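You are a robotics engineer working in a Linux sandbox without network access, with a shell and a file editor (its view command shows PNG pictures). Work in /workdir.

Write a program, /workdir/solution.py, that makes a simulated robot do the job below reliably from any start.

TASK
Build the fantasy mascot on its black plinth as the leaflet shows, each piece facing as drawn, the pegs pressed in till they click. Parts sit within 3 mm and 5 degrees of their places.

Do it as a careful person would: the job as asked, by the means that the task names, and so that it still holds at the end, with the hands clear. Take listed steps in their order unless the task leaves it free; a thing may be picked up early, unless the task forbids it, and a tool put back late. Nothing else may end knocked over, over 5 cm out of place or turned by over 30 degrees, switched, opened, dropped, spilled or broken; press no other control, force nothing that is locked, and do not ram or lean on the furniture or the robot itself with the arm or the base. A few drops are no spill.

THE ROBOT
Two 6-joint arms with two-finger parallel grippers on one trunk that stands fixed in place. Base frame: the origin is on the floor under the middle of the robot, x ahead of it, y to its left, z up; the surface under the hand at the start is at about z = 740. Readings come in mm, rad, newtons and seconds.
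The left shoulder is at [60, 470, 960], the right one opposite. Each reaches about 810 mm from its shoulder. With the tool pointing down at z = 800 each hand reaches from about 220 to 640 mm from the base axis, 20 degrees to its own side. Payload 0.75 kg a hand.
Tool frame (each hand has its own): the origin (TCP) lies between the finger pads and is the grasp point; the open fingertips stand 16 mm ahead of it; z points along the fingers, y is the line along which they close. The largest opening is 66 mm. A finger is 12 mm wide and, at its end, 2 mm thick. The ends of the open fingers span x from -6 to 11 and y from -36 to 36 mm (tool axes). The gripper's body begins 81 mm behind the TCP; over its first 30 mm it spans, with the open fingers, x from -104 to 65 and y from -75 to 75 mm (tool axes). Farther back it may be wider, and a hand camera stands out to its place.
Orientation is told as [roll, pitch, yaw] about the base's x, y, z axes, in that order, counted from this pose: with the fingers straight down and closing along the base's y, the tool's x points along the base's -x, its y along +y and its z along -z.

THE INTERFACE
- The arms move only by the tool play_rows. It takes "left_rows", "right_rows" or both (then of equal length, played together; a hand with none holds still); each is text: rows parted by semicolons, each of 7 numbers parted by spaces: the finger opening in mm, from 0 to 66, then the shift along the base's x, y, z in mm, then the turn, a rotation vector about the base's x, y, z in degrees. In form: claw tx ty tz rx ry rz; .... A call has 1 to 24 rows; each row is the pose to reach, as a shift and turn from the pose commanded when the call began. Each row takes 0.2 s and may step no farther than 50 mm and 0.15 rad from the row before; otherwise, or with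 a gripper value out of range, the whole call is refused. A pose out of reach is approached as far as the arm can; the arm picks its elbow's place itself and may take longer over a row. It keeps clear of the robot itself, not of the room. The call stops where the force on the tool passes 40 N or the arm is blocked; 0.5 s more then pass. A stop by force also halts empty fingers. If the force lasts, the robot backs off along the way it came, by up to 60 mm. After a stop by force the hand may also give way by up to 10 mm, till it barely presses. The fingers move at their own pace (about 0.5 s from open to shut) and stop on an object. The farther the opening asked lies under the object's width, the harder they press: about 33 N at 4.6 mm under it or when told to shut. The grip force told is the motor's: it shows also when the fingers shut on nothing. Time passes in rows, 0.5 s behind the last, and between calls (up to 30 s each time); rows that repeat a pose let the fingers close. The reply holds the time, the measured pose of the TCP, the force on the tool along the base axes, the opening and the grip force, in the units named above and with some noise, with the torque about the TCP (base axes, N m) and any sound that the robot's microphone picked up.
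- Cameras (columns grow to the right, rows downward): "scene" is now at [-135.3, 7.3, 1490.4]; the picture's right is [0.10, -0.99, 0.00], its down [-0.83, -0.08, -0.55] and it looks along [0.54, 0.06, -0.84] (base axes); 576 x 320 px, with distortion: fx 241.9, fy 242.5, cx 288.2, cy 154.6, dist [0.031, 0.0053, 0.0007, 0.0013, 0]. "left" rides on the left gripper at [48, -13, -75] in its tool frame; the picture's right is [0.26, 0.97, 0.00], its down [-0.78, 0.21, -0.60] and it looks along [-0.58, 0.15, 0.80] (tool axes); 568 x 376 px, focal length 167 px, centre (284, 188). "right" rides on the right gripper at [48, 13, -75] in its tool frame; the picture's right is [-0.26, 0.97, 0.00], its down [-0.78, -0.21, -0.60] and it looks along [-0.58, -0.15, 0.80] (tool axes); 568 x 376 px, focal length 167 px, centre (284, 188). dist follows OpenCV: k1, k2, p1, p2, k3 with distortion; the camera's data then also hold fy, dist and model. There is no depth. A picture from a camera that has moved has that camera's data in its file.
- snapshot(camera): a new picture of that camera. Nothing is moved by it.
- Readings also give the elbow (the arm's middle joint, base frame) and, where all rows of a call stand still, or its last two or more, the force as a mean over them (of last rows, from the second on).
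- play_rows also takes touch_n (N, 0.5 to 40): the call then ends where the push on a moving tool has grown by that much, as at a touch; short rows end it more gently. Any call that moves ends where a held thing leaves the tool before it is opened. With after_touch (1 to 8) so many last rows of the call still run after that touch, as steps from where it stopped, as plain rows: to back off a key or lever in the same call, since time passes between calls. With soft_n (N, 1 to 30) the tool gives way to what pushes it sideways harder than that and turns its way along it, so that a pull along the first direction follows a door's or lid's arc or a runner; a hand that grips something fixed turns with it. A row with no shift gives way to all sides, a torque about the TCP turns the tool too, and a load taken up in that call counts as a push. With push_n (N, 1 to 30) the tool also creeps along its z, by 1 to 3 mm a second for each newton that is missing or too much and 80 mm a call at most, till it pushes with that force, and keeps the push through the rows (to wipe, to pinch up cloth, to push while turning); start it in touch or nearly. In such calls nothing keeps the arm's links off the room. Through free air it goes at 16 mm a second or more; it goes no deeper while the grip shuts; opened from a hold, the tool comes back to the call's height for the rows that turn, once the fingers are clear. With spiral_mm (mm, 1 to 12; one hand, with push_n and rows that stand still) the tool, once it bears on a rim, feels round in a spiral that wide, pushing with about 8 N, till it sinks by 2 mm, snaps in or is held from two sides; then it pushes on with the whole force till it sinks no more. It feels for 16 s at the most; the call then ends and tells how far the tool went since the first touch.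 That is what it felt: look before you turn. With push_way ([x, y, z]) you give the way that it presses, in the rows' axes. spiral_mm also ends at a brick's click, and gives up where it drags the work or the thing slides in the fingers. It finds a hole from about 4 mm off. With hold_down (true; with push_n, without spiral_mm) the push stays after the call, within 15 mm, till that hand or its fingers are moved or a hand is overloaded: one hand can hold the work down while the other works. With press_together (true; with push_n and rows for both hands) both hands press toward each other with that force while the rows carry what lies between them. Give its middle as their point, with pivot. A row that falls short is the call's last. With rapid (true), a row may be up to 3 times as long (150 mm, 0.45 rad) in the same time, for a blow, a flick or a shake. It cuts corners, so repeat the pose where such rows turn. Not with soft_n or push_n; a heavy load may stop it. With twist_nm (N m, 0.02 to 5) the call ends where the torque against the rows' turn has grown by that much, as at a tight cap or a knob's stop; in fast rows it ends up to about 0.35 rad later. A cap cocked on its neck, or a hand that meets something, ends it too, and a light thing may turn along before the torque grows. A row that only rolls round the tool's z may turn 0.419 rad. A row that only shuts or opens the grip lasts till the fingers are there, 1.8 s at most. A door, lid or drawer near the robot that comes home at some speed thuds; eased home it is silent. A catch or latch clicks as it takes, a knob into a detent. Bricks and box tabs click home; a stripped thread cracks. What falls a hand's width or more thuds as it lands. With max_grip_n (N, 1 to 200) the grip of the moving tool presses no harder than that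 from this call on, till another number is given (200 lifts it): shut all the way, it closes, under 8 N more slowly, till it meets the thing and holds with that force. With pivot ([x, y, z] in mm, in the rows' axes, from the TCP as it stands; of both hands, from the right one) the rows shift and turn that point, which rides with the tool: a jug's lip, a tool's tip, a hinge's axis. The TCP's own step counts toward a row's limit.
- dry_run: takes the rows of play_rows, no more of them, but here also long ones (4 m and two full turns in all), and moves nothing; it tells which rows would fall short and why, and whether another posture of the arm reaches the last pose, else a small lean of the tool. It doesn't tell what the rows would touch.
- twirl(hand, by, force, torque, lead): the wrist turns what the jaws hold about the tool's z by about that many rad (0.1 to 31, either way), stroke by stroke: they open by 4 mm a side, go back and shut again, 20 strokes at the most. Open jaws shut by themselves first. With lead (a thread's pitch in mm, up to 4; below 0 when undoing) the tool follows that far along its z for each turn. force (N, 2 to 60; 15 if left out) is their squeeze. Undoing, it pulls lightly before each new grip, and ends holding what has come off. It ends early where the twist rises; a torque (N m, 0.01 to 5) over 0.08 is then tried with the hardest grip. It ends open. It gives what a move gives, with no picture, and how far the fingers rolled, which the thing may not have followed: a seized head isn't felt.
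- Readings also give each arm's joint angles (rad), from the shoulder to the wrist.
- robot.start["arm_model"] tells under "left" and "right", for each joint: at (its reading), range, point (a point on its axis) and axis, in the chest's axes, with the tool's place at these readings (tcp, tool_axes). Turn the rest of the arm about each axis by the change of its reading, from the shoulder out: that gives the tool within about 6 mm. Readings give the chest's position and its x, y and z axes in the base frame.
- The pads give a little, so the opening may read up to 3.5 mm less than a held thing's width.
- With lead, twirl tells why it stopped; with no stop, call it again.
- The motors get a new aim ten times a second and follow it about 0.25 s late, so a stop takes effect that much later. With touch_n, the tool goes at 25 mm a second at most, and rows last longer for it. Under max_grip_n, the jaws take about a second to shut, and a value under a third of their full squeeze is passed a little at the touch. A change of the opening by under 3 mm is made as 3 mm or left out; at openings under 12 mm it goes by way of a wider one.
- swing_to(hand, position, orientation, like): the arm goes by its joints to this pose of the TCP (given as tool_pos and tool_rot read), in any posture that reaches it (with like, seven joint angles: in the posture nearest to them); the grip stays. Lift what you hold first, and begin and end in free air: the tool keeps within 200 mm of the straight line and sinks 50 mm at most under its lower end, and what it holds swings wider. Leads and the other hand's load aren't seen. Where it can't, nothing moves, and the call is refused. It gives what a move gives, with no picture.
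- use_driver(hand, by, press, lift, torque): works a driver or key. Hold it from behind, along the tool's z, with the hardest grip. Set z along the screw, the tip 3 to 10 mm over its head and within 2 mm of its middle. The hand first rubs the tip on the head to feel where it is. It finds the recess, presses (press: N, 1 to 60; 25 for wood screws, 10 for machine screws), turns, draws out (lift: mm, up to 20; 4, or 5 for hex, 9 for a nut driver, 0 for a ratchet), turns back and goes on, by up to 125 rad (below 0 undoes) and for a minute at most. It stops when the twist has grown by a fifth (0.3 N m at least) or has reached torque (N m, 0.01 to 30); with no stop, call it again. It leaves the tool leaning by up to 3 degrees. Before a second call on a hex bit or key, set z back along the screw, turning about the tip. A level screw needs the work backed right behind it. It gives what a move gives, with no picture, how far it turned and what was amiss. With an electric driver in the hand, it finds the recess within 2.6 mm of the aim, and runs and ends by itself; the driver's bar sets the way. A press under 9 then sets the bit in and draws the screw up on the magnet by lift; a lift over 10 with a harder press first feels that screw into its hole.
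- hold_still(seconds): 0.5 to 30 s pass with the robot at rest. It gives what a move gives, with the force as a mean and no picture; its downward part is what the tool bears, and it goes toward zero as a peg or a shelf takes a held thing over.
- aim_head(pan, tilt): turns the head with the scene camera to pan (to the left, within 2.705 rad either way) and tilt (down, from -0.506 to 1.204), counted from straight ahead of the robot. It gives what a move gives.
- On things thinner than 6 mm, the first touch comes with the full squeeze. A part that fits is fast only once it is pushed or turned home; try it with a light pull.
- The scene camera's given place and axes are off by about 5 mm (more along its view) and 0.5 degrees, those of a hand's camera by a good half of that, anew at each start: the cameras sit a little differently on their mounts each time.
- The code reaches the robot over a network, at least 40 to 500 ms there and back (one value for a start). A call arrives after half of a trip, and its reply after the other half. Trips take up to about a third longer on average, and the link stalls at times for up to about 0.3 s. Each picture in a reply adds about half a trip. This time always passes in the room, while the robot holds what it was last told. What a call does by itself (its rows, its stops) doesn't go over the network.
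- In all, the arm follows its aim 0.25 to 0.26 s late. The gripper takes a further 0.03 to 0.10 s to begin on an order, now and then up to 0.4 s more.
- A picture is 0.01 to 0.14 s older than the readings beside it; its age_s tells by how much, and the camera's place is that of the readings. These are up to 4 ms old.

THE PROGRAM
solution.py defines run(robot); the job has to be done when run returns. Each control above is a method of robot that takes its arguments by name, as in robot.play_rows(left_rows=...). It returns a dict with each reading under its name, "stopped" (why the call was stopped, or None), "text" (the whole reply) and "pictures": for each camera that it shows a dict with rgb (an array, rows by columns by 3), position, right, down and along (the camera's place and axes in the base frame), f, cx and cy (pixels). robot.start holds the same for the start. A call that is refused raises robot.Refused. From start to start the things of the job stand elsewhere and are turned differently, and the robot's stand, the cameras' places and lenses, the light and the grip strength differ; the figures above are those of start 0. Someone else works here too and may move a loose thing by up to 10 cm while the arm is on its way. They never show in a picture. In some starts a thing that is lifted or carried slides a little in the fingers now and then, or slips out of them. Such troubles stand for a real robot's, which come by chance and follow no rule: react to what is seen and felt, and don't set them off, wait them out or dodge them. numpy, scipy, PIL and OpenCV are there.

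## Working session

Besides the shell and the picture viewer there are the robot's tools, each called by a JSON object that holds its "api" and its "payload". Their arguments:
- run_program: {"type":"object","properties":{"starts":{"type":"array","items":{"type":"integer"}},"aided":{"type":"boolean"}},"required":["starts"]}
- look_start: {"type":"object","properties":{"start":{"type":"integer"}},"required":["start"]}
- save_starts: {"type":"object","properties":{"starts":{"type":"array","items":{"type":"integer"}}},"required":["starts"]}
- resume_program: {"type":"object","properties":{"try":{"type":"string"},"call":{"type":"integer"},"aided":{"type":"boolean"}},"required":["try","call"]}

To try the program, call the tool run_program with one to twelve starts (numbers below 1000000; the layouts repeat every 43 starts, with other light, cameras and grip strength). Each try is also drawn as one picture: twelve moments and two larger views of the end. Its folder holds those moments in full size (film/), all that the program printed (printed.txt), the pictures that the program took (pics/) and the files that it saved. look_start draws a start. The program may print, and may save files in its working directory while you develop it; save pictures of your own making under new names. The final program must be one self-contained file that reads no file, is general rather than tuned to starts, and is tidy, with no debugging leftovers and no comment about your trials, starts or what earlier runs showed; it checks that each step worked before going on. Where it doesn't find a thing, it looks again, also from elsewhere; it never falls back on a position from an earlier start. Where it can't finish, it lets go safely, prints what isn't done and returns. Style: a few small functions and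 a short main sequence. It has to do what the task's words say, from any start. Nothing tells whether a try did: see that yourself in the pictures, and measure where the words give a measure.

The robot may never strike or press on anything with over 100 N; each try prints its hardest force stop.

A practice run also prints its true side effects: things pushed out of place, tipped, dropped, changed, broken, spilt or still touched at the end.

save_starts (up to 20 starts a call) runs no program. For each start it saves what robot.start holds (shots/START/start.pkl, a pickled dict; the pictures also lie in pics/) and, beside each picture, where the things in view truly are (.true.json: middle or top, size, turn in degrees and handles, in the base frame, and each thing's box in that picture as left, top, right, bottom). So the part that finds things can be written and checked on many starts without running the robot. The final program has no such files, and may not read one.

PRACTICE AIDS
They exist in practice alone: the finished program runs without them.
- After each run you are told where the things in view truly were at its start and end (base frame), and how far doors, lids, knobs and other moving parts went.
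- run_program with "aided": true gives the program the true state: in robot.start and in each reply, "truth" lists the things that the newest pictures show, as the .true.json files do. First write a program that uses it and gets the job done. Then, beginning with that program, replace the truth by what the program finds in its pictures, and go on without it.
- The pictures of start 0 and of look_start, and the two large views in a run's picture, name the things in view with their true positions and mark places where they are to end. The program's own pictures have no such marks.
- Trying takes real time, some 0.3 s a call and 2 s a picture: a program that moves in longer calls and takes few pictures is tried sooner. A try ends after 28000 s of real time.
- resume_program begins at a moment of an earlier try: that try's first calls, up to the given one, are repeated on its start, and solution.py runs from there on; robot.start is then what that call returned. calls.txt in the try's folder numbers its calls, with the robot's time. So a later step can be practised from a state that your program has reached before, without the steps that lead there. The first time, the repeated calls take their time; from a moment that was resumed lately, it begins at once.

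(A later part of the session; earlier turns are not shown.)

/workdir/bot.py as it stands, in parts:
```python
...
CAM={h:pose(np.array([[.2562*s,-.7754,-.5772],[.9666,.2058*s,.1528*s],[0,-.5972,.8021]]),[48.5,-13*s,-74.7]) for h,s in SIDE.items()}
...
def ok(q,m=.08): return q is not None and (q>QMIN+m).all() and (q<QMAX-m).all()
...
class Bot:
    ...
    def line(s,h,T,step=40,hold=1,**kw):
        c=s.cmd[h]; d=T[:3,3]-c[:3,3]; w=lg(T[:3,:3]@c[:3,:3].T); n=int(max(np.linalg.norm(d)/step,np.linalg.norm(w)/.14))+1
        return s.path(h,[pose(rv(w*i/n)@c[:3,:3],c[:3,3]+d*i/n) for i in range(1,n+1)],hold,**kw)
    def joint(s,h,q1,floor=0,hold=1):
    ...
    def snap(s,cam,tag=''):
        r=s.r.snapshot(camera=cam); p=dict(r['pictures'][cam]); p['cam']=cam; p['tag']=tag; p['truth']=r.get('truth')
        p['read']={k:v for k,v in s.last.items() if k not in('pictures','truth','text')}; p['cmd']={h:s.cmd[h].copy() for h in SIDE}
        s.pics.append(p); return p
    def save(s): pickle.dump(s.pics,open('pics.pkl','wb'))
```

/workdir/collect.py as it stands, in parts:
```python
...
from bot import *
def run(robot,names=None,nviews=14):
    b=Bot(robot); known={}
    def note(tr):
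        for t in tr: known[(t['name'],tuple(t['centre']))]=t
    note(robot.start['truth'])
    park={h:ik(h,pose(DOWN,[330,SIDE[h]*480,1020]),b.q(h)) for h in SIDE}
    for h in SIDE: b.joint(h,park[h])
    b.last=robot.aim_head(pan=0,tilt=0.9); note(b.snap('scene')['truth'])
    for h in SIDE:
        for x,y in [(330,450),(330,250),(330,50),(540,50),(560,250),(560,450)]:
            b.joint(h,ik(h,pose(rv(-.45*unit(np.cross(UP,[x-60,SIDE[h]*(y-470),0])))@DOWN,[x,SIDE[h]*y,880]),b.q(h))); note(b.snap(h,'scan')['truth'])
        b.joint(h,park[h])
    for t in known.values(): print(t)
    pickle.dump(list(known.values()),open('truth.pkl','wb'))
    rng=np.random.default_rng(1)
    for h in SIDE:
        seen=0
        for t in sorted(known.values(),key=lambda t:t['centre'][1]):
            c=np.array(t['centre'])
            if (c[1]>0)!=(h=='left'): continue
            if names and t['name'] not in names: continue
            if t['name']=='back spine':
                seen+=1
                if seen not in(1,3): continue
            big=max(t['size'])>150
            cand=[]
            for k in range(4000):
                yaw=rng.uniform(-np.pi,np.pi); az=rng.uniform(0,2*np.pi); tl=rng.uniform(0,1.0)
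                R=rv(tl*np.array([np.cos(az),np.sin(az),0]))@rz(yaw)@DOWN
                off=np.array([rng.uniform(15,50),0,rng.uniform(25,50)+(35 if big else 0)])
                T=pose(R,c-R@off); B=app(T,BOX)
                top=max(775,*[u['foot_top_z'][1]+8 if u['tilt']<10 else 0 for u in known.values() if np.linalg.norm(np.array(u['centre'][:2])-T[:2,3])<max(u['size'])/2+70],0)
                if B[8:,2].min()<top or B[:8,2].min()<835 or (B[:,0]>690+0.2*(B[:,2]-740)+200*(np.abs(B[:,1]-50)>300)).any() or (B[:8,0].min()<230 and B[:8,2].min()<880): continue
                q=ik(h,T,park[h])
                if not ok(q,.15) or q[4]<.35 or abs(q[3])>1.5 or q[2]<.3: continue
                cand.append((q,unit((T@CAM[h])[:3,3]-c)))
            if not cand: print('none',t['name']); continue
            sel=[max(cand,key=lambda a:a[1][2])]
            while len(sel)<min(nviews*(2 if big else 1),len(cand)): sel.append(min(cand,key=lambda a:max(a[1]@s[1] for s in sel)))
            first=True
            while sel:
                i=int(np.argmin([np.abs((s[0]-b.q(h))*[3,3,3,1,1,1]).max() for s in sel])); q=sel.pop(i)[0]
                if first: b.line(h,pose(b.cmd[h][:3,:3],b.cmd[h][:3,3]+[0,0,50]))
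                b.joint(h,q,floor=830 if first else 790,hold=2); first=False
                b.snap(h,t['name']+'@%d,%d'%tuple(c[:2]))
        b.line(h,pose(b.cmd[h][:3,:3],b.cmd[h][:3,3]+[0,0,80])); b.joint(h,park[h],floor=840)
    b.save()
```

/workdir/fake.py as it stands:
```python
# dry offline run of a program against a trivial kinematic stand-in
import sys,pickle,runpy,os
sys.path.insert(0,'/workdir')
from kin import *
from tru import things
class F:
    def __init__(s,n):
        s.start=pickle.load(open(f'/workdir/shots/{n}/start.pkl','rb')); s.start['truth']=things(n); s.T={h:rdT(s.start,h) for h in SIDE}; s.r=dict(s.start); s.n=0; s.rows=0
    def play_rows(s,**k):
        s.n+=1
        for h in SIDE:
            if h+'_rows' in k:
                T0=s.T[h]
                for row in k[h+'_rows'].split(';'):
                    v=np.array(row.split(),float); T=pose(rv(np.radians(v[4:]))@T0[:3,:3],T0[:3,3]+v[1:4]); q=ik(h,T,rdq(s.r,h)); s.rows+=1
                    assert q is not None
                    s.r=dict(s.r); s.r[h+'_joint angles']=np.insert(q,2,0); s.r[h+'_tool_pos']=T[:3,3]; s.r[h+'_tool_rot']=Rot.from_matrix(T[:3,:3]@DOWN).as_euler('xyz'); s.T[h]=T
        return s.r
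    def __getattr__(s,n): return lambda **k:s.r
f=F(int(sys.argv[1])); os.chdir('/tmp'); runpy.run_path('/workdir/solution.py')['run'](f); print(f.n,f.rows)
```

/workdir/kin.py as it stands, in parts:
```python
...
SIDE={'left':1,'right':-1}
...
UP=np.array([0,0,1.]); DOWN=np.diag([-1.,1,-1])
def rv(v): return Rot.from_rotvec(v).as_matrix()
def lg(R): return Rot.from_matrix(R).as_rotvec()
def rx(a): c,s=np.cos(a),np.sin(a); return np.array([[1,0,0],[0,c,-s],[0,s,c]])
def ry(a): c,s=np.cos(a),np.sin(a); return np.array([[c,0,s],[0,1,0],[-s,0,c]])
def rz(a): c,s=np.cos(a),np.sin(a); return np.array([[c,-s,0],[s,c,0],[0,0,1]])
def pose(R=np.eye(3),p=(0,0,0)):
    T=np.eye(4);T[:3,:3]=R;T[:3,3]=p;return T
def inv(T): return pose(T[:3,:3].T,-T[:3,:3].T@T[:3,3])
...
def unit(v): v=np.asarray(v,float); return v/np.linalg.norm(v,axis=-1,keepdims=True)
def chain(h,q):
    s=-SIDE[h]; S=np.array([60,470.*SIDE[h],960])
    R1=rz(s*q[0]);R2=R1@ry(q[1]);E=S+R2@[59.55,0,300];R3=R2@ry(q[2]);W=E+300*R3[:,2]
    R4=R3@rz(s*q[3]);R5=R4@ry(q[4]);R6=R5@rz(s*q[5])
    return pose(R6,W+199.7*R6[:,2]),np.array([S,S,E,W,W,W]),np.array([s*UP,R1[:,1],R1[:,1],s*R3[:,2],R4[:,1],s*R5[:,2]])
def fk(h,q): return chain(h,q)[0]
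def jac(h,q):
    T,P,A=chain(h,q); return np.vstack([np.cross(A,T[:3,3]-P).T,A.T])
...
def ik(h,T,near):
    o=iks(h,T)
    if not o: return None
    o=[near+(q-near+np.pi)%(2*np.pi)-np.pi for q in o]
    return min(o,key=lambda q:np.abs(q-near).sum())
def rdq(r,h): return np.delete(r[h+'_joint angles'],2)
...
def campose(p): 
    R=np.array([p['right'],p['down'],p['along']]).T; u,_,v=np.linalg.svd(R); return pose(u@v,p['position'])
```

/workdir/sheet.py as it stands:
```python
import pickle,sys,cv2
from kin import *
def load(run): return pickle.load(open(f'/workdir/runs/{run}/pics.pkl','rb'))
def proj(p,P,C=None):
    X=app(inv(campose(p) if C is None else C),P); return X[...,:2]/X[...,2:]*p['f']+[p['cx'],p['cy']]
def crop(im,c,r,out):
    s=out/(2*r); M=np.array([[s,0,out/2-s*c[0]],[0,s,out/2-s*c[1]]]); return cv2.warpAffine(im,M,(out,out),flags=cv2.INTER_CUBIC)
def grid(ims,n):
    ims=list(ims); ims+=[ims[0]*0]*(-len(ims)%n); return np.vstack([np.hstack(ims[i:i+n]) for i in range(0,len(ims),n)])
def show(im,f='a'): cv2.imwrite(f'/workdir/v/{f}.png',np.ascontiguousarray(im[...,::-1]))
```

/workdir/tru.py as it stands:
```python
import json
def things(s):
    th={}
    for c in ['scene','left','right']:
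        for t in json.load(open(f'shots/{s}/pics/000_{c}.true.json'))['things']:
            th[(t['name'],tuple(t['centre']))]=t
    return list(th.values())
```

View /workdir/v/a.png

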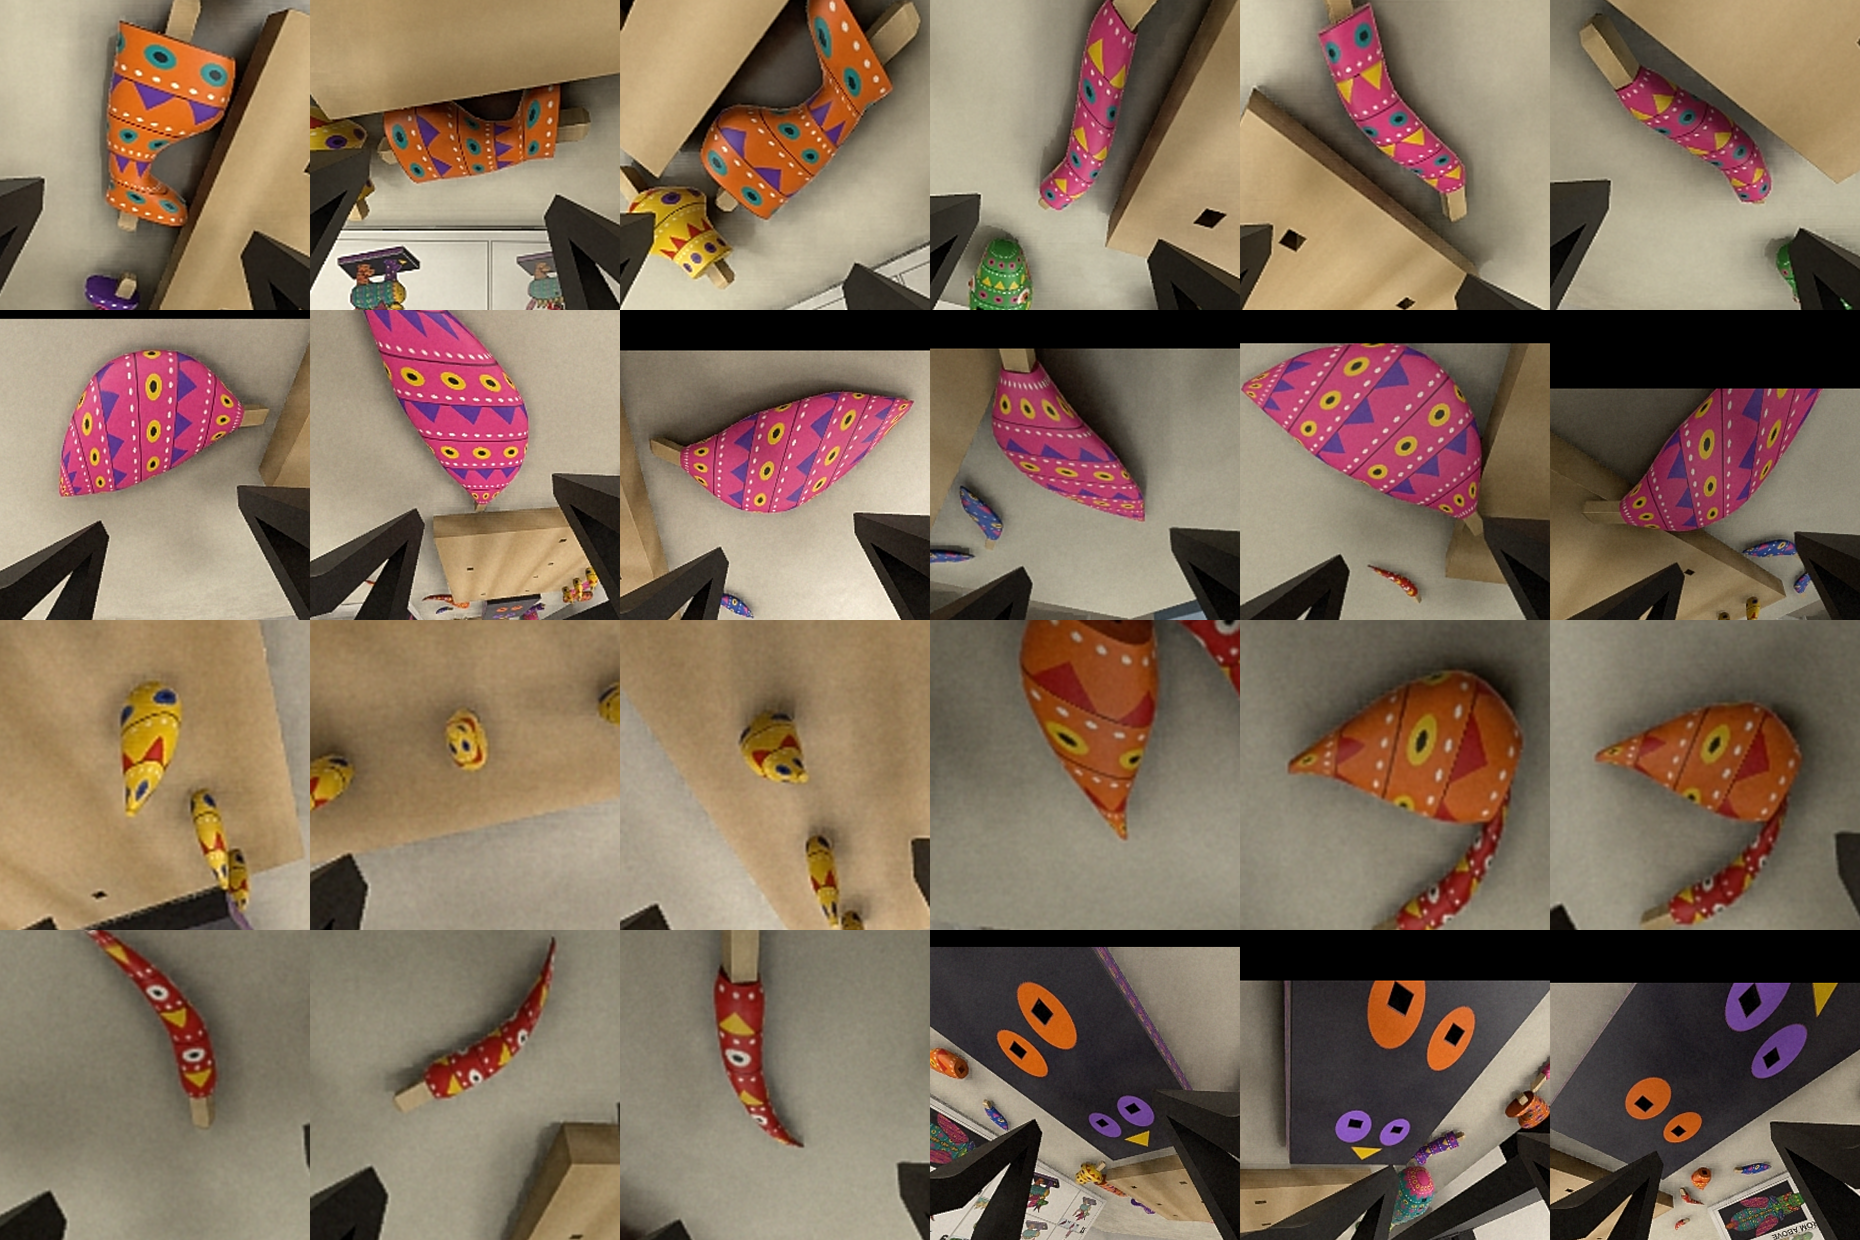

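```bash
cd /workdir; cat > sfm.py <<'E'
import sys,pickle,cv2,time
from sheet import *
import scipy.sparse as sp, scipy.sparse.linalg as spl
def feats(p,fm):
    im=p['rgb'].astype(np.float32); g=im@np.array([.45,.45,.1],np.float32)
    g=np.log(g+25); g=(g-cv2.GaussianBlur(g,(0,0),14))*170+128; g=np.clip(g,0,255).astype(np.uint8)
    k,d=cv2.SIFT_create(1500,contrastThreshold=.02,enable_precise_upscale=True).detectAndCompute(g,fm)
    xy=np.array([a.pt for a in k]); d=np.sqrt(d/d.sum(1,keepdims=True))
    col=cv2.GaussianBlur(im,(0,0),1.5)[xy[:,1].round().astype(int),xy[:,0].round().astype(int)]; col=col/(col.sum(1,keepdims=True)+20)
    return xy,np.hstack([d,col*1.2]).astype(np.float32)
def rays(p,xy,f=None): return np.c_[(xy-[p['cx']-.5,p['cy']-.5])/(f or p['f']),np.ones(len(xy))]
def tri2(Ca,ra,Cb,rb):
    a=unit(ra@Ca[:3,:3].T);b=unit(rb@Cb[:3,:3].T);w=Cb[:3,3]-Ca[:3,3];c=(a*b).sum(1);den=1-c*c+1e-9
    s=(a@w-c*(b@w))/den;t=(c*(a@w)-b@w)/den;A=Ca[:3,3]+a*s[:,None];B=Cb[:3,3]+b*t[:,None]
    return (A+B)/2,np.linalg.norm(A-B,axis=1)/np.maximum(np.minimum(s,t),1),np.minimum(s,t),c
def match(P,F,C,tol,ransac):
    out=[]; look=np.array([c[:3,3]+unit(c[:3,2]-.4*c[:3,1])*100 for c in C])
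    for i in range(len(P)):
        d=np.array([np.linalg.norm(look[i]-look[j])+.7*np.linalg.norm(C[i][:3,3]-C[j][:3,3]) for j in range(len(P))])
        for j in np.argsort(d)[1:(28 if ransac else 45)]:
            if any(o[0]==j and o[1]==i for o in out[-3000:]): continue
            S=F[i][1]@F[j][1].T; D=(F[i][1]**2).sum(1)[:,None]+(F[j][1]**2).sum(1)[None]-2*S
            ra=rays(P[i],F[i][0]);rb=rays(P[j],F[j][0])
            a=unit(ra@C[i][:3,:3].T);b=unit(rb@C[j][:3,:3].T);w=unit(C[j][:3,3]-C[i][:3,3])
            D[np.abs(unit(np.cross(w,a))@b.T)>max(tol,.02)]=9
            k=D.argmin(1);n=np.arange(len(k));d1=D[n,k].copy();mut=D.argmin(0)[k]==n;D[n,k]=9;d2=D.min(1)
            g=(d1<.7*d2)&mut&(d1<.3);ia=n[g];ib=k[g]
            if len(ia)<8: continue
            if ransac:
                if len(ia)<14: continue
                E,m=cv2.findEssentialMat(ra[ia,:2],rb[ib,:2],np.eye(3),cv2.USAC_ACCURATE,.999,.7/167)
                if E is None or m.sum()<14: continue
                R1,R2,t=cv2.decomposeEssentialMat(E[:3]);Rp=C[j][:3,:3].T@C[i][:3,:3]
                if min(np.linalg.norm(lg(R@Rp.T)) for R in(R1,R2))>.13: continue
                g=m.ravel()>0
            else:
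                X,e,s,c=tri2(C[i],ra[ia],C[j],rb[ib]); g=(e<tol)&(s>25)&(X[:,2]>725)
            if g.sum()>=5: out.append((i,j,ia[g],ib[g]))
    return out
def tracks(M,F):
    off=np.cumsum([0]+[len(f[0]) for f in F]); canon=[]
    for f,o in zip(F,off):
        _,ix,iv=np.unique(f[0].round(1),axis=0,return_index=True,return_inverse=True); canon.append(o+ix[iv.ravel()])
    canon=np.concatenate(canon)
    a=canon[np.concatenate([off[i]+ia for i,j,ia,ib in M])];b=canon[np.concatenate([off[j]+ib for i,j,ia,ib in M])]
    n,lab=sp.csgraph.connected_components(sp.coo_matrix((np.ones(len(a)),(a,b)),(off[-1],)*2),directed=False)
    cam=np.repeat(np.arange(len(F)),np.diff(off));xy=np.vstack([f[0] for f in F]);cnt=np.bincount(lab)
    u=np.unique(lab*1000+cam);cu=np.bincount(u//1000,minlength=n);g=((cnt>=2)&(cu>=.9*cnt))[lab]
    return cam[g],np.unique(lab[g],return_inverse=True)[1],xy[g]
def triang(P,C,cam,pt,xy):
    C=np.array(C);d=unit(np.einsum('nij,nj->ni',C[cam,:3,:3],rays(P[0],xy)));A=np.eye(3)-d[:,:,None]*d[:,None];n=pt.max()+1
    H=np.zeros((n,3,3));g=np.zeros((n,3));np.add.at(H,pt,A);np.add.at(g,pt,np.einsum('nij,nj->ni',A,C[cam,:3,3]))
    return np.linalg.solve(H+1e-7*np.eye(3),g[...,None])[...,0],np.linalg.eigvalsh(H)[:,0]
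def skew(v): 
    S=np.zeros(v.shape[:-1]+(3,3));S[...,0,1]=-v[...,2];S[...,0,2]=v[...,1];S[...,1,0]=v[...,2];S[...,1,2]=-v[...,0];S[...,2,0]=-v[...,1];S[...,2,1]=v[...,0];return S
def ba(P,C,C0,cam,pt,xy,scales,intr,sig=(6,.04)):
    X,cond=triang(P,C,cam,pt,xy);C=np.array(C);n=len(C)
    z=np.einsum('ni,ni->n',X[pt]-C[cam,:3,3],C[cam,:3,2]);bad=np.zeros(len(X),bool);bad[pt[(z<20)|(z>900)]]=True
    g=(~bad&(cond>.004))[pt];cam,xy=cam[g],xy[g];u,pt=np.unique(pt[g],return_inverse=True);X=X[u];m=len(X);side=np.array([p['cam']=='right' for p in P])[cam]*1
    for sc in scales:
        R=C[cam,:3,:3];Y=np.einsum('nji,nj->ni',R,X[pt]-C[cam,:3,3]);Y[:,2]=np.maximum(Y[:,2],10);u=Y[:,:2]/Y[:,2:];r2=(u*u).sum(1,keepdims=True);I=intr[side]
        r=xy-((P[0]['f']+I[:,:1])*u*(1+I[:,3:]*r2)+[283.5,187.5]+I[:,1:3]);e=np.linalg.norm(r,axis=1);w=1/(1+(e/sc)**2)**.75/.3
        Jp=np.zeros((len(u),2,3));Jp[:,0,0]=Jp[:,1,1]=1;Jp[:,:,2]=-u;Jp*=(P[0]['f']/Y[:,2]*w)[:,None,None]
        JX=Jp@R.transpose(0,2,1);Ji=np.zeros((len(u),2,4));Ji[:,:,0]=u;Ji[:,0,1]=Ji[:,1,2]=1;Ji[:,:,3]=167*u*r2
        Jc=np.concatenate([-JX,JX@skew(X[pt]-C[cam,:3,3]),Ji*w[:,None,None]],2);rows=np.arange(2*len(u)).reshape(-1,2,1)
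        def S(J,cols,N): return sp.csr_matrix((J.ravel(),(np.broadcast_to(rows,J.shape).ravel(),np.broadcast_to(cols[:,None],J.shape).ravel())),(2*len(u),N))
        A=S(Jc,np.c_[cam[:,None]*6+np.arange(6),6*n+side[:,None]*4+np.arange(4)],6*n+8);B=S(JX,pt[:,None]*3+np.arange(3),3*m);rw=(r*w[:,None]).ravel()
        V=np.zeros((m,3,3));np.add.at(V,pt,JX.transpose(0,2,1)@JX);Vi=sp.bsr_matrix((np.linalg.inv(V+1e-3*np.eye(3)),np.arange(m),np.arange(m+1))).tocsr()
        W=A.T@B;pw=np.r_[np.tile([1/sig[0]**2]*3+[1/sig[1]**2]*3,n),np.tile([1,1,1,1e4],2)*(1e6 if sc>1.01 else .1)]
        pr=np.r_[np.concatenate([np.r_[a[:3,3]-b[:3,3],lg(a[:3,:3]@b[:3,:3].T)] for a,b in zip(C0,C)]),-intr.ravel()]
        Hc=(A.T@A-W@Vi@W.T).toarray();H=Hc+np.diag(pw);gb=B.T@rw;d=np.linalg.solve(H,A.T@rw-W@(Vi@gb)+pw*pr)
        X+=(Vi@(gb-W.T@d)).reshape(-1,3);intr=intr+d[6*n:].reshape(2,4);d=d[:6*n].reshape(-1,6);C[:,:3,3]+=d[:,:3];C[:,:3,:3]=rv(d[:,3:])@C[:,:3,:3]
    good=np.bincount(cam[e<1],minlength=n)
    print('obs',len(e),'pts',m,'med',np.median(e).round(3),'<1px',(e<1).mean().round(2),'percam',np.percentile(good,[0,5,25,50]),'intr',intr.round(4).tolist(),flush=True)
    return C,X,intr,(cam,pt,xy,e),good
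if __name__=='__main__':
    run=sys.argv[1];P=[p for p in load(run) if p['cam']!='scene'];fm={}
    for h in SIDE:
        L=[p['rgb'].max(2) for p in P if p['cam']==h]
        if L: fm[h]=255-255*cv2.dilate((np.percentile(L,70,axis=0)<75).astype(np.uint8),np.ones((11,11)))
    F=[feats(p,fm[p['cam']]) for p in P];C0=[campose(p) for p in P];intr=np.zeros((2,4))
    M=match(P,F,C0,.15,True);print(len(M),flush=True)
    C,X,intr,o,good=ba(P,C0,C0,*tracks(M,F),[20,10,10,5,5,3,3,2,2,1.5,1.5,1.1,1.1],intr)
    for tol in(.012,.006):
        M=match(P,F,C,tol,False);print(len(M),flush=True)
        C,X,intr,o,good=ba(P,C,C0,*tracks(M,F),[3,2,2,1.5,1.1,1,1,.7,.5,.5],intr)
    pickle.dump(dict(C=C,X=X,intr=intr,obs=o,good=good,fm=fm),open(f'runs/{run}/sfm.pkl','wb'))
E
export OMP_NUM_THREADS=1 OPENBLAS_NUM_THREADS=1; (time python3 sfm.py 008_start4 > /tmp/s4.txt 2>&1) & (time python3 sfm.py 008_start0 > /tmp/s0.txt 2>&1); wait; cat /tmp/s4.txt /tmp/s0.txt
```

```text
808
obs 14387 pts 4341 med 0.268 <1px 0.86 percam [ 0.    9.   31.25 56.5 ] intr [[0.0, 0.0001, 0.0, 0.0], [-0.0, 0.0, -0.0, -0.0]]
2673
obs 15028 pts 4535 med 0.281 <1px 0.73 percam [ 5. 19. 36. 48.] intr [[0.0606, 0.1521, 0.0816, 0.0005], [-0.0256, 0.0358, 0.2008, 0.0005]]
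2379
obs 17155 pts 4985 med 0.246 <1px 0.82 percam [ 0. 21. 46. 63.] intr [[0.0162, 0.0728, 0.0192, -0.0], [0.0092, 0.0925, 0.362, 0.0001]]
724
obs 18052 pts 5703 med 0.262 <1px 0.87 percam [ 0. 12. 39. 64.] intr [[0.0, 0.0, 0.0, 0.0], [0.0, -0.0, 0.0, -0.0]]
2999
obs 19863 pts 6283 med 0.303 <1px 0.71 percam [ 2.  22.5 48.  63. ] intr [[0.2493, 0.0577, 0.2131, 0.0003], [0.2788, 0.0509, 0.0527, -0.0007]]
2586
obs 23440 pts 7099 med 0.26 <1px 0.8 percam [ 0.  21.  60.5 84. ] intr [[0.4135, 0.0605, 0.2593, 0.0002], [0.3677, 0.0945, 0.1448, -0.0001]]
real	2m10.015s
user	2m4.626s
sys	0m0.509s

real	3m12.812s
user	3m6.021s
sys	0m0.667s
```

```bash
cd /workdir; cat > kfit.py <<'E'
from sheet import *
from bot import CAM
from scipy.optimize import least_squares
np.set_printoptions(precision=2,suppress=True,linewidth=170)
def grav(h,q):
    # gravity torque of unit masses at elbow link, forearm, hand
    T,P,A=chain(h,q); g=-UP
    ms=[(.5*(P[1]+P[2]),.8,2),(.5*(P[2]+P[3]),.9,3),(P[3]+T[:3,2]*80,.9,6)]
    return np.array([sum(m*9.81e-3*A[j]@np.cross(c-P[j],g) for c,m,k in ms if j<k) for j in range(6)])
if __name__=='__main__':
  for run in sys.argv[1:]:
    P=[p for p in load(run) if p['cam']!='scene'];S=pickle.load(open(f'runs/{run}/sfm.pkl','rb'))
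    for h in SIDE:
        I=[i for i,p in enumerate(P) if p['cam']==h and S['good'][i]>35]
        rows=[]
        for i in I:
            Tr=campose(P[i])@inv(CAM[h]);q=ik(h,Tr,rdq(P[i]['read'],h));qp=rdq(P[i-1]['read'],h)
            J=jac(h,q);J[:3]/=1000;tau=J.T@np.r_[P[i]['read'][h+'_ft_force'],P[i]['read'][h+'_moment']]
            rows.append((q,grav(h,q),np.sign(q-qp),tau,S['C'][i]))
        q=np.array([r[0] for r in rows]);G=np.array([r[1] for r in rows]);D=np.array([r[2] for r in rows]);TA=np.array([r[3] for r in rows])
        def res(x,mode):
            dq=x[:6]/100+0*q
            if mode>=1: dq=dq+x[19:25]/100*G
            if mode>=2: dq=dq+x[25:31]/100*np.tanh(G/.1)
            if mode>=3: dq=dq+x[31:37]/100*D
            if mode>=4: dq=dq+x[37:43]/100*(q-q.mean(0))
            Cm=CAM[h]@pose(rv(x[9:12]/100),x[6:9]);W=pose(rv(x[15:18]/100),x[12:15]);o=[]
            for k,r in enumerate(rows):
                C=W@fk(h,q[k]+dq[k])@Cm;c=r[4][:3,3];c=c+(c-[450,0,750])*x[18]/100
                o.append(np.r_[C[:3,3]-c,100*lg(C[:3,:3]@r[4][:3,:3].T)])
            return np.r_[np.concatenate(o),x*.1]
        print(run,h,len(I),'raw',res(np.zeros(43),0)[:-43].reshape(-1,6).std(0))
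        for mode in range(5):
            s=least_squares(res,np.zeros(43),args=(mode,),loss='soft_l1',f_scale=1,max_nfev=12);r=s.fun[:-43].reshape(-1,6);x=s.x
            print(' mode',mode,'mad',1.48*np.median(np.abs(r),0))
        print('  off',x[:6],'cam',x[6:12],'W',x[12:19],'\n  comp',x[19:25],'play',x[25:31],'\n  dir',x[31:37],'gain',x[37:43])
E
python3 kfit.py 008_start4 008_start0
```

```text
008_start4 left 106 raw [3.54 3.53 2.29 0.93 1.24 0.76]
 mode 0 mad [0.4  0.33 0.56 0.29 0.23 0.16]
 mode 1 mad [0.45 0.35 0.53 0.33 0.26 0.17]
 mode 2 mad [0.42 0.33 0.53 0.35 0.29 0.18]
 mode 3 mad [0.42 0.29 0.53 0.35 0.29 0.18]
 mode 4 mad [0.41 0.34 0.59 0.3  0.27 0.16]
  off [ 0.22  0.12 -0.33  2.58 -2.22 -0.16] cam [-2.28  0.11  5.52 -0.06 -0.83  0.99] W [ 0.51  7.91  4.09  0.93  0.2   0.9  -0.32] 
  comp [-0.    0.    0.32  0.01 -1.37 -0.  ] play [ 0.    0.12 -0.33  0.03  0.08 -0.  ] 
  dir [-0.   -0.01 -0.03  0.01 -0.01 -0.04] gain [-0.13 -0.44 -0.12 -0.24 -0.6  -0.01]
008_start4 right 61 raw [3.37 3.76 2.78 1.13 2.13 0.73]
 mode 0 mad [1.53 1.51 1.5  0.52 1.14 0.52]
 mode 1 mad [1.46 1.47 1.36 0.65 1.03 0.57]
 mode 2 mad [1.62 1.4  1.35 0.7  1.01 0.56]
 mode 3 mad [1.64 1.5  1.49 0.69 1.04 0.49]
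 mode 4 mad [1.38 1.51 1.28 0.76 1.03 0.62]
  off [ 1.35 -1.59  1.37  0.87  0.46  1.38] cam [ 1.18  2.89 -0.53  0.21 -0.43  0.64] W [-0.82  0.86 -8.04 -0.12  1.15 -1.74 -0.15] 
  comp [ 0.    0.06 -0.61 -0.88 -2.46 -0.  ] play [-0.   -1.59  1.37 -0.11  0.59 -0.  ] 
  dir [-0.07  0.06  0.06 -0.07  0.04 -0.07] gain [ 0.7  -0.61 -1.19 -0.04 -0.29  0.19]
008_start0 left 80 raw [3.32 2.72 1.68 2.31 1.68 1.4 ]
 mode 0 mad [0.97 0.84 0.86 0.37 0.47 0.22]
 mode 1 mad [0.98 0.78 0.74 0.38 0.46 0.25]
 mode 2 mad [0.96 0.77 0.74 0.4  0.46 0.23]
 mode 3 mad [0.88 0.73 0.79 0.38 0.47 0.31]
 mode 4 mad [0.75 0.77 0.7  0.44 0.48 0.36]
  off [-1.49  0.41 -1.58 -1.87  4.72 -1.8 ] cam [-0.06 -0.97  0.9   0.55 -0.87  1.62] W [-0.06 -4.59 -2.57 -0.32 -0.5  -0.85  0.8 ] 
  comp [ 0.   -0.1   0.71 -1.05 -0.03  0.  ] play [ 0.    0.41 -1.58 -0.04 -0.    0.  ] 
  dir [ 0.07  0.02  0.02 -0.03  0.05 -0.  ] gain [ 0.3   1.56  1.56 -0.87  0.68 -0.16]
008_start0 right 111 raw [2.87 2.01 2.9  1.44 2.41 1.27]
 mode 0 mad [1.03 0.95 1.3  0.49 0.57 0.49]
 mode 1 mad [0.92 0.91 1.25 0.43 0.56 0.5 ]
 mode 2 mad [0.96 0.93 1.25 0.43 0.55 0.5 ]
 mode 3 mad [0.99 0.89 1.25 0.46 0.54 0.51]
 mode 4 mad [0.85 0.91 1.13 0.44 0.54 0.32]
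  off [-4.7  -0.31  0.01  4.29 -1.51 -1.76] cam [ 1.94 -0.31  2.41 -0.11  1.7  -2.16] W [ 2.12 -2.98  2.08  0.19 -2.22  3.68  0.72] 
  comp [-0.    0.31 -0.01 -0.73  0.61  0.  ] play [ 0.   -0.31  0.01  0.18 -0.26 -0.  ] 
  dir [-0.    0.02  0.03 -0.04  0.04  0.02] gain [ 0.56 -0.87  0.65 -0.49  0.02 -0.02]
```

```bash
cd /workdir; python3 - <<'E'
from sheet import *
for run in['008_start0','008_start4']:
    k={}
    for p in load(run):
        for t in p['truth']:
            if t['name'].split()[-1] in('ear','horn','flame') or 'mascot' not in t['name'] and t['name'].split()[-1] not in('leg','spine','wing','neck','tail'): k[t['name']]=t
    for t in k.values(): print(run,{a:b for a,b in t.items() if a!='box'})
E
python3 - <<'E'
s=open('/workdir/collect.py').read()
s=s.replace("    for t in known.values(): print(t)\n","")
s=s.replace("def run(robot,names=None,nviews=14):","def run(robot,names=('left ear','right ear','left horn','right horn','tail flame','right wing','curved tail','ruffed neck','big hind leg','front leg','left wing'),nviews=14):")
s=s.replace("[(330,450),(330,250),(330,50),(540,50),(560,250),(560,450)]:","([(330,450),(330,250),(330,50),(540,50),(560,250),(560,450)] if h=='left' else [(x,y) for x in(300,420,560) for y in(520,400,280,160,40)[::1 if x!=420 else -1]]):")
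s=s.replace("SIDE[h]*y,880]","SIDE[h]*y,880 if h=='left' or x<350 else 840]").replace("SIDE[h]*y,880 if h=='left' or x<350 else 840]","SIDE[h]*y,850]")
s=s.replace("off=np.array([rng.uniform(15,50),0,rng.uniform(25,50)+(35 if big else 0)])","off=np.array([rng.uniform(15,40),0,rng.uniform(25,45)+(35 if big or 'wing' in t['name'] else 0)])")
s=s.replace("B[:8,2].min()<835","B[:8,2].min()<(835 if abs(c[1]-100)<200 else 805)").replace("top=max(775,","top=max(768,").replace("B[:8,0].min()<230 and B[:8,2].min()<880","B[:8,0].min()<180 and B[:8,2].min()<860")
s=s.replace("    b.save()","""    # the hands look at each other
    for k,(op,R,p) in enumerate([(66,rx(1.57)@DOWN,[330,-20,960]),(66,rx(1.57)@rz(1.57)@DOWN,[330,-20,960]),(20,rx(1.57)@rz(-1.57)@DOWN,[330,-20,960]),(66,rx(1.57)@rz(3.0)@DOWN,[330,-20,960])]):
        b.open['right']=op; b.joint('right',ik('right',pose(R,p),b.q('right')))
        for Rl,pl in [(rz(-1.57)@ry(-.2)@DOWN,[330,30,1060]),(rz(-2.4)@ry(-.9)@DOWN,[430,50,960]),(rz(-1.57)@ry(-.9)@DOWN,[330,70,960])]:
            q=ik('left',pose(Rl,pl),b.q('left'))
            if ok(q): b.joint('left',q); b.snap('left','hand'); b.snap('right','hand')
        b.joint('left',ik('left',pose(rz(-1.57)@ry(-.5)@DOWN,[330,150,1040]),b.q('left')))
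    for op in(66,55,44,33,22,11,0):
        b.open={h:op for h in SIDE}
        for h in SIDE: b.line(h,b.cmd[h],hold=4); b.snap(h,'open%d'%op)
    b.save()""")
open('/workdir/collect.py','w').write(s)
E
cd /workdir; cp collect.py solution.py; timeout 100 python3 fake.py 5 | tail -3
```

```text
008_start0 {'name': 'tail flame', 'centre': [324.0, -45.0, 747.0], 'size': [31.0, 16.0, 48.0], 'yaw': -110.0, 'tilt': 94, 'foot_top_z': [736.0, 758.0]}
008_start0 {'name': 'left horn', 'centre': [592.0, -444.0, 744.0], 'size': [27.0, 20.0, 63.0], 'yaw': 120.0, 'tilt': 100, 'foot_top_z': [724.0, 764.0]}
none curved tail
none front leg
none front legTraceback (most recent call last):
  File "/workdir/fake.py", line 20, in <module>
    f=F(int(sys.argv[1])); os.chdir('/tmp'); runpy.run_path('/workdir/solution.py')['run'](f); print(f.n,f.rows)
                                             ~~~~~~~~~~~~~~~~~~~~~~~~~~~~~~~~~~~~~~~~~~~~~^^^
  File "/workdir/solution.py", line 47, in run
    b.line(h,pose(b.cmd[h][:3,:3],b.cmd[h][:3,3]+[0,0,80])); b.joint(h,park[h],floor=840)
    ~~~~~~^^^^^^^^^^^^^^^^^^^^^^^^^^^^^^^^^^^^^^^^^^^^^^^^^
  File "/workdir/bot.py", line 27, in line
    return s.path(h,[pose(rv(w*i/n)@c[:3,:3],c[:3,3]+d*i/n) for i in range(1,n+1)],hold,**kw)
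           ~~~~~~^^^^^^^^^^^^^^^^^^^^^^^^^^^^^^^^^^^^^^^^^^^^^^^^^^^^^^^^^^^^^^^^^^^^^^^^^^^^
  File "/workdir/bot.py", line 22, in path
    r=s.rows(h,Ts[i:i+24],**kw)
  File "/workdir/bot.py", line 16, in rows
    r=s.last=s.r.play_rows(**{h+'_rows':txt},**kw); s.cmd[h]=Ts[-1].copy()
             ~~~~~~~~~~~~~^^^^^^^^^^^^^^^^^^^^^^^^
  File "/workdir/fake.py", line 16, in play_rows
    assert q is not None
           ^^^^^^^^^^^^^
AssertionError
```

```bash
cd /workdir; python3 - <<'E'
s=open('/workdir/collect.py').read()
s=s.replace("note(b.snap('scene')['truth'])","note(b.snap('scene')['truth']); b.last=robot.aim_head(pan=2,tilt=-.4); b.snap('scene'); b.snap('right')")
s=s.replace("b.line(h,pose(b.cmd[h][:3,:3],b.cmd[h][:3,3]+[0,0,80]))","b.joint(h,b.q(h)-[0,.15,0,0,0,0])").replace("b.line(h,pose(b.cmd[h][:3,:3],b.cmd[h][:3,3]+[0,0,50]))","b.joint(h,b.q(h)-[0,.1,0,0,0,0])")
s=s.replace("        b.joint(h,park[h])\n    pickle","        b.joint(h,park[h]); b.snap(h)\n    pickle")
s=s.replace("print('none',t['name']); continue","continue")
s=s.replace("    # the hands look","    b.save()\n    # the hands look")
open('/workdir/collect.py','w').write(s)
E
cp collect.py solution.py; for s in 5 8 17 9; do timeout 100 python3 fake.py $s | tail -1; done
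```

```text
127 983
187 1522
170 1349
151 1210
```

{"api": "run_program", "payload": {"starts": [8,17], "aided": true}}

```text
start 8: the program ran to its end; ended at 479 s after 391 calls; force stops 0; side effects: none; picture: runs/009_start8/film.png
truly, at the start (base frame, mm): mascot plinth middle [375.0, -85.0, 751.0], turned -90.0 degrees; mascot body middle [266.0, 165.0, 773.0], turned 99.0 degrees; front leg middle [530.0, -108.0, 749.0], turned -177.0 degrees; front leg middle [527.0, 259.0, 749.0], turned -92.0 degrees; big hind leg middle [476.0, -25.0, 750.0], turned -122.0 degrees; big hind leg middle [467.0, -103.0, 750.0], turned 8.0 degrees; back spine middle [303.0, -259.0, 771.0], turned -91.0 degrees; back spine middle [302.0, -300.0, 771.0], turned 89.0 degrees; back spine middle [302.0, -345.0, 771.0], turned -1.0 degrees; back spine middle [300.0, -391.0, 771.0], turned -91.0 degrees; back spine middle [299.0, -432.0, 771.0], turned 89.0 degrees; ruffed neck middle [550.0, 177.0, 757.0], turned -85.0 degrees; curved tail middle [513.0, 165.0, 751.0], turned 112.0 degrees; left wing middle [525.0, -494.0, 744.0], turned 74.0 degrees; right wing middle [537.0, -225.0, 747.0], turned 131.0 degrees; mascot head middle [241.0, 382.0, 761.0], turned -41.0 degrees
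truly, at the end (base frame, mm): mascot plinth middle [375.0, -85.0, 751.0], turned -90.0 degrees; mascot body middle [266.0, 165.0, 773.0], turned 99.0 degrees; front leg middle [530.0, -108.0, 749.0], turned -177.0 degrees; big hind leg middle [476.0, -25.0, 750.0], turned -122.0 degrees; big hind leg middle [467.0, -103.0, 750.0], turned 8.0 degrees; ruffed neck middle [550.0, 177.0, 757.0], turned -85.0 degrees; curved tail middle [513.0, 165.0, 751.0], turned 112.0 degrees; right wing middle [537.0, -225.0, 747.0], turned 131.0 degrees; mascot head middle [241.0, 382.0, 761.0], turned -41.0 degrees; tail flame middle [254.0, -117.0, 747.0], turned 98.0 degrees; left ear middle [199.0, -26.0, 745.0], turned -30.0 degrees; small drying block middle [408.0, 173.0, 751.0], turned -94.0 degrees; leaflet middle [670.0, -92.0, 873.0], turned -91.0 degrees

start 17: the program ran to its end; ended at 678 s after 422 calls; force stops 0; side effects: none; picture: runs/009_start17/film.png
truly, at the start (base frame, mm): mascot plinth middle [454.0, 61.0, 751.0], turned -86.0 degrees; mascot body middle [357.0, 305.0, 773.0], turned -104.0 degrees; front leg middle [319.0, 101.0, 749.0], turned 129.0 degrees; front leg middle [556.0, 176.0, 749.0], turned -7.0 degrees; big hind leg middle [565.0, 477.0, 750.0], turned 28.0 degrees; big hind leg middle [295.0, 33.0, 750.0], turned -114.0 degrees; back spine middle [390.0, -95.0, 771.0], turned -90.0 degrees; back spine middle [390.0, -137.0, 771.0], turned 90.0 degrees; back spine middle [391.0, -182.0, 771.0], turned 0.0 degrees; back spine middle [390.0, -227.0, 771.0], turned -90.0 degrees; back spine middle [390.0, -269.0, 771.0], turned 90.0 degrees; ruffed neck middle [465.0, 335.0, 780.0], turned 0.0 degrees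; curved tail middle [588.0, 333.0, 748.0], turned -19.0 degrees; left wing middle [621.0, -76.0, 744.0], turned -32.0 degrees; right wing middle [321.0, -243.0, 747.0], turned 151.0 degrees; mascot head middle [341.0, 495.0, 761.0], turned -10.0 degrees
truly, at the end (base frame, mm): mascot plinth middle [454.0, 61.0, 751.0], turned -86.0 degrees; mascot body middle [357.0, 305.0, 773.0], turned -104.0 degrees; front leg middle [319.0, 101.0, 749.0], turned 129.0 degrees; front leg middle [556.0, 176.0, 749.0], turned -7.0 degrees; big hind leg middle [295.0, 33.0, 750.0], turned -114.0 degrees; back spine middle [390.0, -95.0, 771.0], turned -90.0 degrees; left wing middle [621.0, -76.0, 744.0], turned -32.0 degrees; right wing middle [321.0, -243.0, 747.0], turned 151.0 degrees; mascot head middle [341.0, 495.0, 761.0], turned -10.0 degrees; tail flame middle [616.0, 78.0, 747.0], turned -175.0 degrees; left ear middle [314.0, 160.0, 745.0], turned 170.0 degrees; right horn middle [623.0, -178.0, 746.0], turned -83.0 degrees; large drying block middle [470.0, -182.0, 751.0], turned -90.0 degrees
```

```bash
cd /workdir; python3 - <<'E'
s=open('sfm.py').read()
s=s.replace("import scipy.sparse as sp","from kfit import grav,CAM\nimport scipy.sparse as sp")
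s=s.replace("def ba(P,C,C0,cam,pt,xy,scales,intr,sig=(6,.04)):",'''KS=np.array([.02]*6+[2.5]*3+[.006]*3+[.001,.001,.002,.01,.01,.001])
def kcam(p,x):
    h=p['cam']
    if 'q' not in p: p['q']=ik(h,campose(p)@inv(CAM[h]),rdq(p['read'],h)); p['g']=grav(h,p['q'])
    x=x[18*(h=='right'):][:18]*KS
    return fk(h,p['q']+x[:6]+x[12:18]*p['g'])@CAM[h]@pose(rv(x[9:12]),x[6:9])
def dif(a,b): return np.r_[a[:3,3]-b[:3,3],lg(a[:3,:3]@b[:3,:3].T)]
kx=np.zeros(36); KJ=[]
def ba(P,C,C0,cam,pt,xy,scales,intr,sig=(.6,.003)):
    if not KJ: KJ.append(np.vstack([np.array([dif(kcam(p,e*.01),kcam(p,e*0))*100 for e in np.eye(36)]).T for p in P]))
''')
s=s.replace("np.tile([1,1,1,1e4],2)*(1e6 if sc>1.01 else .1)]","np.tile([1e6,10,10,1e9],2)]\n        C0=[kcam(p,kx) for p in P]")
s=s.replace("H=Hc+np.diag(pw);gb=B.T@rw;d=np.linalg.solve(H,A.T@rw-W@(Vi@gb)+pw*pr)","K=np.vstack([KJ[0],np.zeros((8,36))]);H=np.block([[Hc+np.diag(pw),-pw[:,None]*K],[-K.T*pw,K.T@(pw[:,None]*K)+np.eye(36)]]);gb=B.T@rw;d=np.linalg.solve(H,np.r_[A.T@rw-W@(Vi@gb)+pw*pr,-K.T@(pw*pr)-kx]);kx[:]+=d[-36:];d=d[:-36]")
s=s.replace("    return C,X,intr","    print('  dev',pr[:-8].reshape(-1,6).std(0)*[1,1,1,100,100,100],'\\n  ',(kx.reshape(2,18)*KS*([100]*6+[1]*3+[100]*9)).round(2).tolist())\n    return C,X,intr")
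s=s.replace("if p['cam']!='scene'];fm","if p['cam']!='scene' and p['tag'] and p['tag'][:4] not in('hand','open')];fm")
s=s.replace("for tol in(.012,.006)","for tol in(.007,)").replace("fm=fm)","fm=fm,kx=kx)")
open('sfm.py','w').write(s)
E
export OMP_NUM_THREADS=1 OPENBLAS_NUM_THREADS=1; (for r in 008_start4 009_start8; do python3 sfm.py $r; done > /tmp/s4.txt 2>&1) & (for r in 008_start0 009_start17; do python3 sfm.py $r; done > /tmp/s0.txt 2>&1); wait; cat /tmp/s4.txt /tmp/s0.txt
```

```text
808
obs 14387 pts 4341 med 0.261 <1px 0.85 percam [ 0.   11.55 33.   56.5 ] intr [[-0.0, 0.1586, 0.0378, -0.0], [-0.0, 0.2667, -0.1424, -0.0]]
  dev [0.52 0.66 0.8  0.35 0.31 0.21] 
   [[-0.53, -0.62, 0.67, 2.74, -2.05, -1.37, -2.89, -0.21, 5.49, -0.2, -0.17, 0.13, 0.0, -0.0, -0.03, -0.02, 0.24, 0.0], [-0.33, -0.65, -0.08, 0.17, 0.34, 2.59, 0.93, 3.12, 0.16, 0.17, -0.4, -0.04, 0.0, 0.06, -0.03, -0.36, -0.03, 0.0]]
2577
obs 16854 pts 4884 med 0.257 <1px 0.8 percam [ 5.   23.85 44.   61.  ] intr [[0.0, 0.0622, 0.0077, -0.0], [-0.0, 0.0705, 0.1809, 0.0]]
  dev [0.39 0.49 0.6  0.19 0.21 0.15] 
   [[-0.56, -0.99, 0.83, 2.71, -1.96, -1.34, -2.97, 0.05, 5.11, -0.18, -0.13, 0.16, 0.0, 0.02, -0.05, -0.13, 0.12, 0.0], [-0.35, -0.63, 0.06, 0.15, 0.44, 2.45, 0.81, 3.02, -0.01, 0.06, -0.35, -0.02, 0.0, 0.04, -0.11, -0.13, -0.05, 0.0]]
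521
obs 10887 pts 3499 med 0.279 <1px 0.84 percam [ 0.    9.3  25.75 50.  ] intr [[0.0, 0.086, 0.1396, 0.0], [-0.0, -0.3115, -0.1966, -0.0]]
  dev [0.77 0.62 1.05 0.42 0.46 0.23] 
   [[3.67, 1.8, 0.24, -10.11, -0.01, -0.34, 1.29, 0.45, -1.26, -1.18, 0.07, 0.04, 0.0, -0.06, -0.23, 0.4, 0.81, 0.0], [1.0, 1.36, -1.64, -2.61, 3.39, 6.7, -0.98, 1.2, -0.48, -0.09, -0.85, 0.15, 0.0, -0.04, 0.01, 1.21, 1.4, 0.0]]
1948
obs 15863 pts 4788 med 0.287 <1px 0.76 percam [ 0.  36.3 53.  72. ] intr [[-0.0, 0.1549, -0.1727, 0.0], [0.0, -0.2312, -0.1264, 0.0]]
  dev [0.51 0.48 0.82 0.28 0.31 0.16] 
   [[3.66, 1.76, 0.12, -10.33, 0.07, -0.17, 1.29, 1.0, -1.69, -0.85, 0.17, 0.1, 0.0, -0.07, -0.24, -0.22, 0.68, 0.0], [0.9, 1.13, -1.74, -2.62, 3.57, 6.7, -0.98, 1.75, -1.21, -0.04, -0.9, 0.12, 0.0, -0.03, 0.04, 1.06, 0.74, 0.0]]
724
obs 18052 pts 5703 med 0.256 <1px 0.87 percam [ 0.  11.5 39.5 65. ] intr [[0.0, 0.103, 0.0716, 0.0], [-0.0, 0.0139, -0.0022, -0.0]]
  dev [0.52 0.62 0.87 0.31 0.38 0.25] 
   [[-0.69, 0.37, -0.2, -1.56, 4.04, -3.51, -0.65, -0.11, 1.02, 0.63, -0.13, 0.32, 0.0, -0.04, 0.17, 1.12, -0.3, 0.0], [-0.3, 0.11, 0.53, 4.04, -1.21, -3.43, 2.92, 0.02, 2.44, -0.03, 0.15, -0.38, 0.0, 0.01, -0.11, -0.12, 0.31, 0.0]]
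2838
obs 22527 pts 6907 med 0.264 <1px 0.78 percam [10.  30.  55.5 78. ] intr [[0.0, 0.0964, 0.0735, -0.0], [-0.0, -0.1436, -0.0585, -0.0]]
  dev [0.41 0.56 0.76 0.23 0.26 0.18] 
   [[-0.64, 0.16, -0.36, -1.63, 4.11, -3.45, -0.59, -0.15, 1.09, 0.62, -0.12, 0.32, 0.0, -0.03, 0.19, 0.92, -0.28, 0.0], [-0.41, -0.4, 0.53, 4.18, -1.19, -3.57, 2.92, -0.18, 2.54, -0.06, 0.15, -0.4, 0.0, 0.03, -0.06, -0.05, 0.25, 0.0]]
579
obs 11982 pts 3691 med 0.275 <1px 0.84 percam [ 0.  0. 31. 54.] intr [[-0.0, 0.389, 0.2717, -0.0], [-0.0, 0.0062, 0.381, -0.0]]
  dev [0.56 0.4  0.84 0.34 0.46 0.2 ] 
   [[-1.76, -1.18, 0.71, 4.08, -0.99, 1.08, -1.55, 1.63, -3.71, -0.12, -0.13, -0.16, 0.0, 0.01, 0.1, 0.36, 0.25, 0.0], [1.01, -0.17, 0.71, -1.88, -2.18, -4.26, 0.78, -1.15, 0.2, 0.11, 0.4, -0.21, 0.0, 0.01, -0.18, 0.04, -0.01, 0.0]]
1877
obs 13969 pts 4208 med 0.261 <1px 0.79 percam [ 0. 19. 40. 63.] intr [[-0.0, 0.2544, 0.0802, -0.0], [-0.0, -0.0281, 0.376, 0.0]]
  dev [0.36 0.28 0.66 0.25 0.28 0.13] 
   [[-1.73, -1.3, 0.64, 4.1, -0.82, 1.15, -1.58, 2.3, -4.42, 0.08, -0.09, -0.14, 0.0, 0.02, 0.07, -0.33, -0.19, 0.0], [0.97, -0.63, 0.47, -1.94, -2.14, -4.3, 0.9, -1.23, 0.33, 0.2, 0.33, -0.27, 0.0, 0.01, -0.04, -0.0, -0.12, 0.0]]
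```

```bash
cd /workdir; python3 - <<'E'
from sheet import *
from collections import Counter
for r in['009_start8','009_start17']:
    P=load(r); print(dict(Counter(p['tag'] for p in P)))
L=[p for p in load('009_start8') if p['tag']=='hand' and p['cam']=='left']
print(len(L))
show(grid([cv2.convertScaleAbs(p['rgb'],alpha=1.5) for p in L[:9]],3))
E
```

```text
{'': 5, 'scan': 21, 'curved tail@513,165': 14, 'ruffed neck@550,177': 14, 'front leg@527,259': 14, 'left wing@525,-494': 14, 'right ear@529,-395': 14, 'right horn@216,-367': 14, 'left horn@231,-246': 11, 'tail flame@254,-117': 14, 'left ear@199,-26': 14, 'hand': 24, 'open66': 2, 'open55': 2, 'open44': 2, 'open33': 2, 'open22': 2, 'open11': 2, 'open0': 2}
{'': 5, 'scan': 21, 'big hind leg@295,33': 14, 'front leg@319,101': 14, 'left ear@314,160': 14, 'curved tail@588,333': 14, 'big hind leg@565,477': 14, 'left horn@272,-387': 14, 'right ear@428,-335': 14, 'right wing@321,-243': 14, 'right horn@623,-178': 14, 'left wing@621,-76': 14, 'hand': 24, 'open66': 2, 'open55': 2, 'open44': 2, 'open33': 2, 'open22': 2, 'open11': 2, 'open0': 2}
12
```

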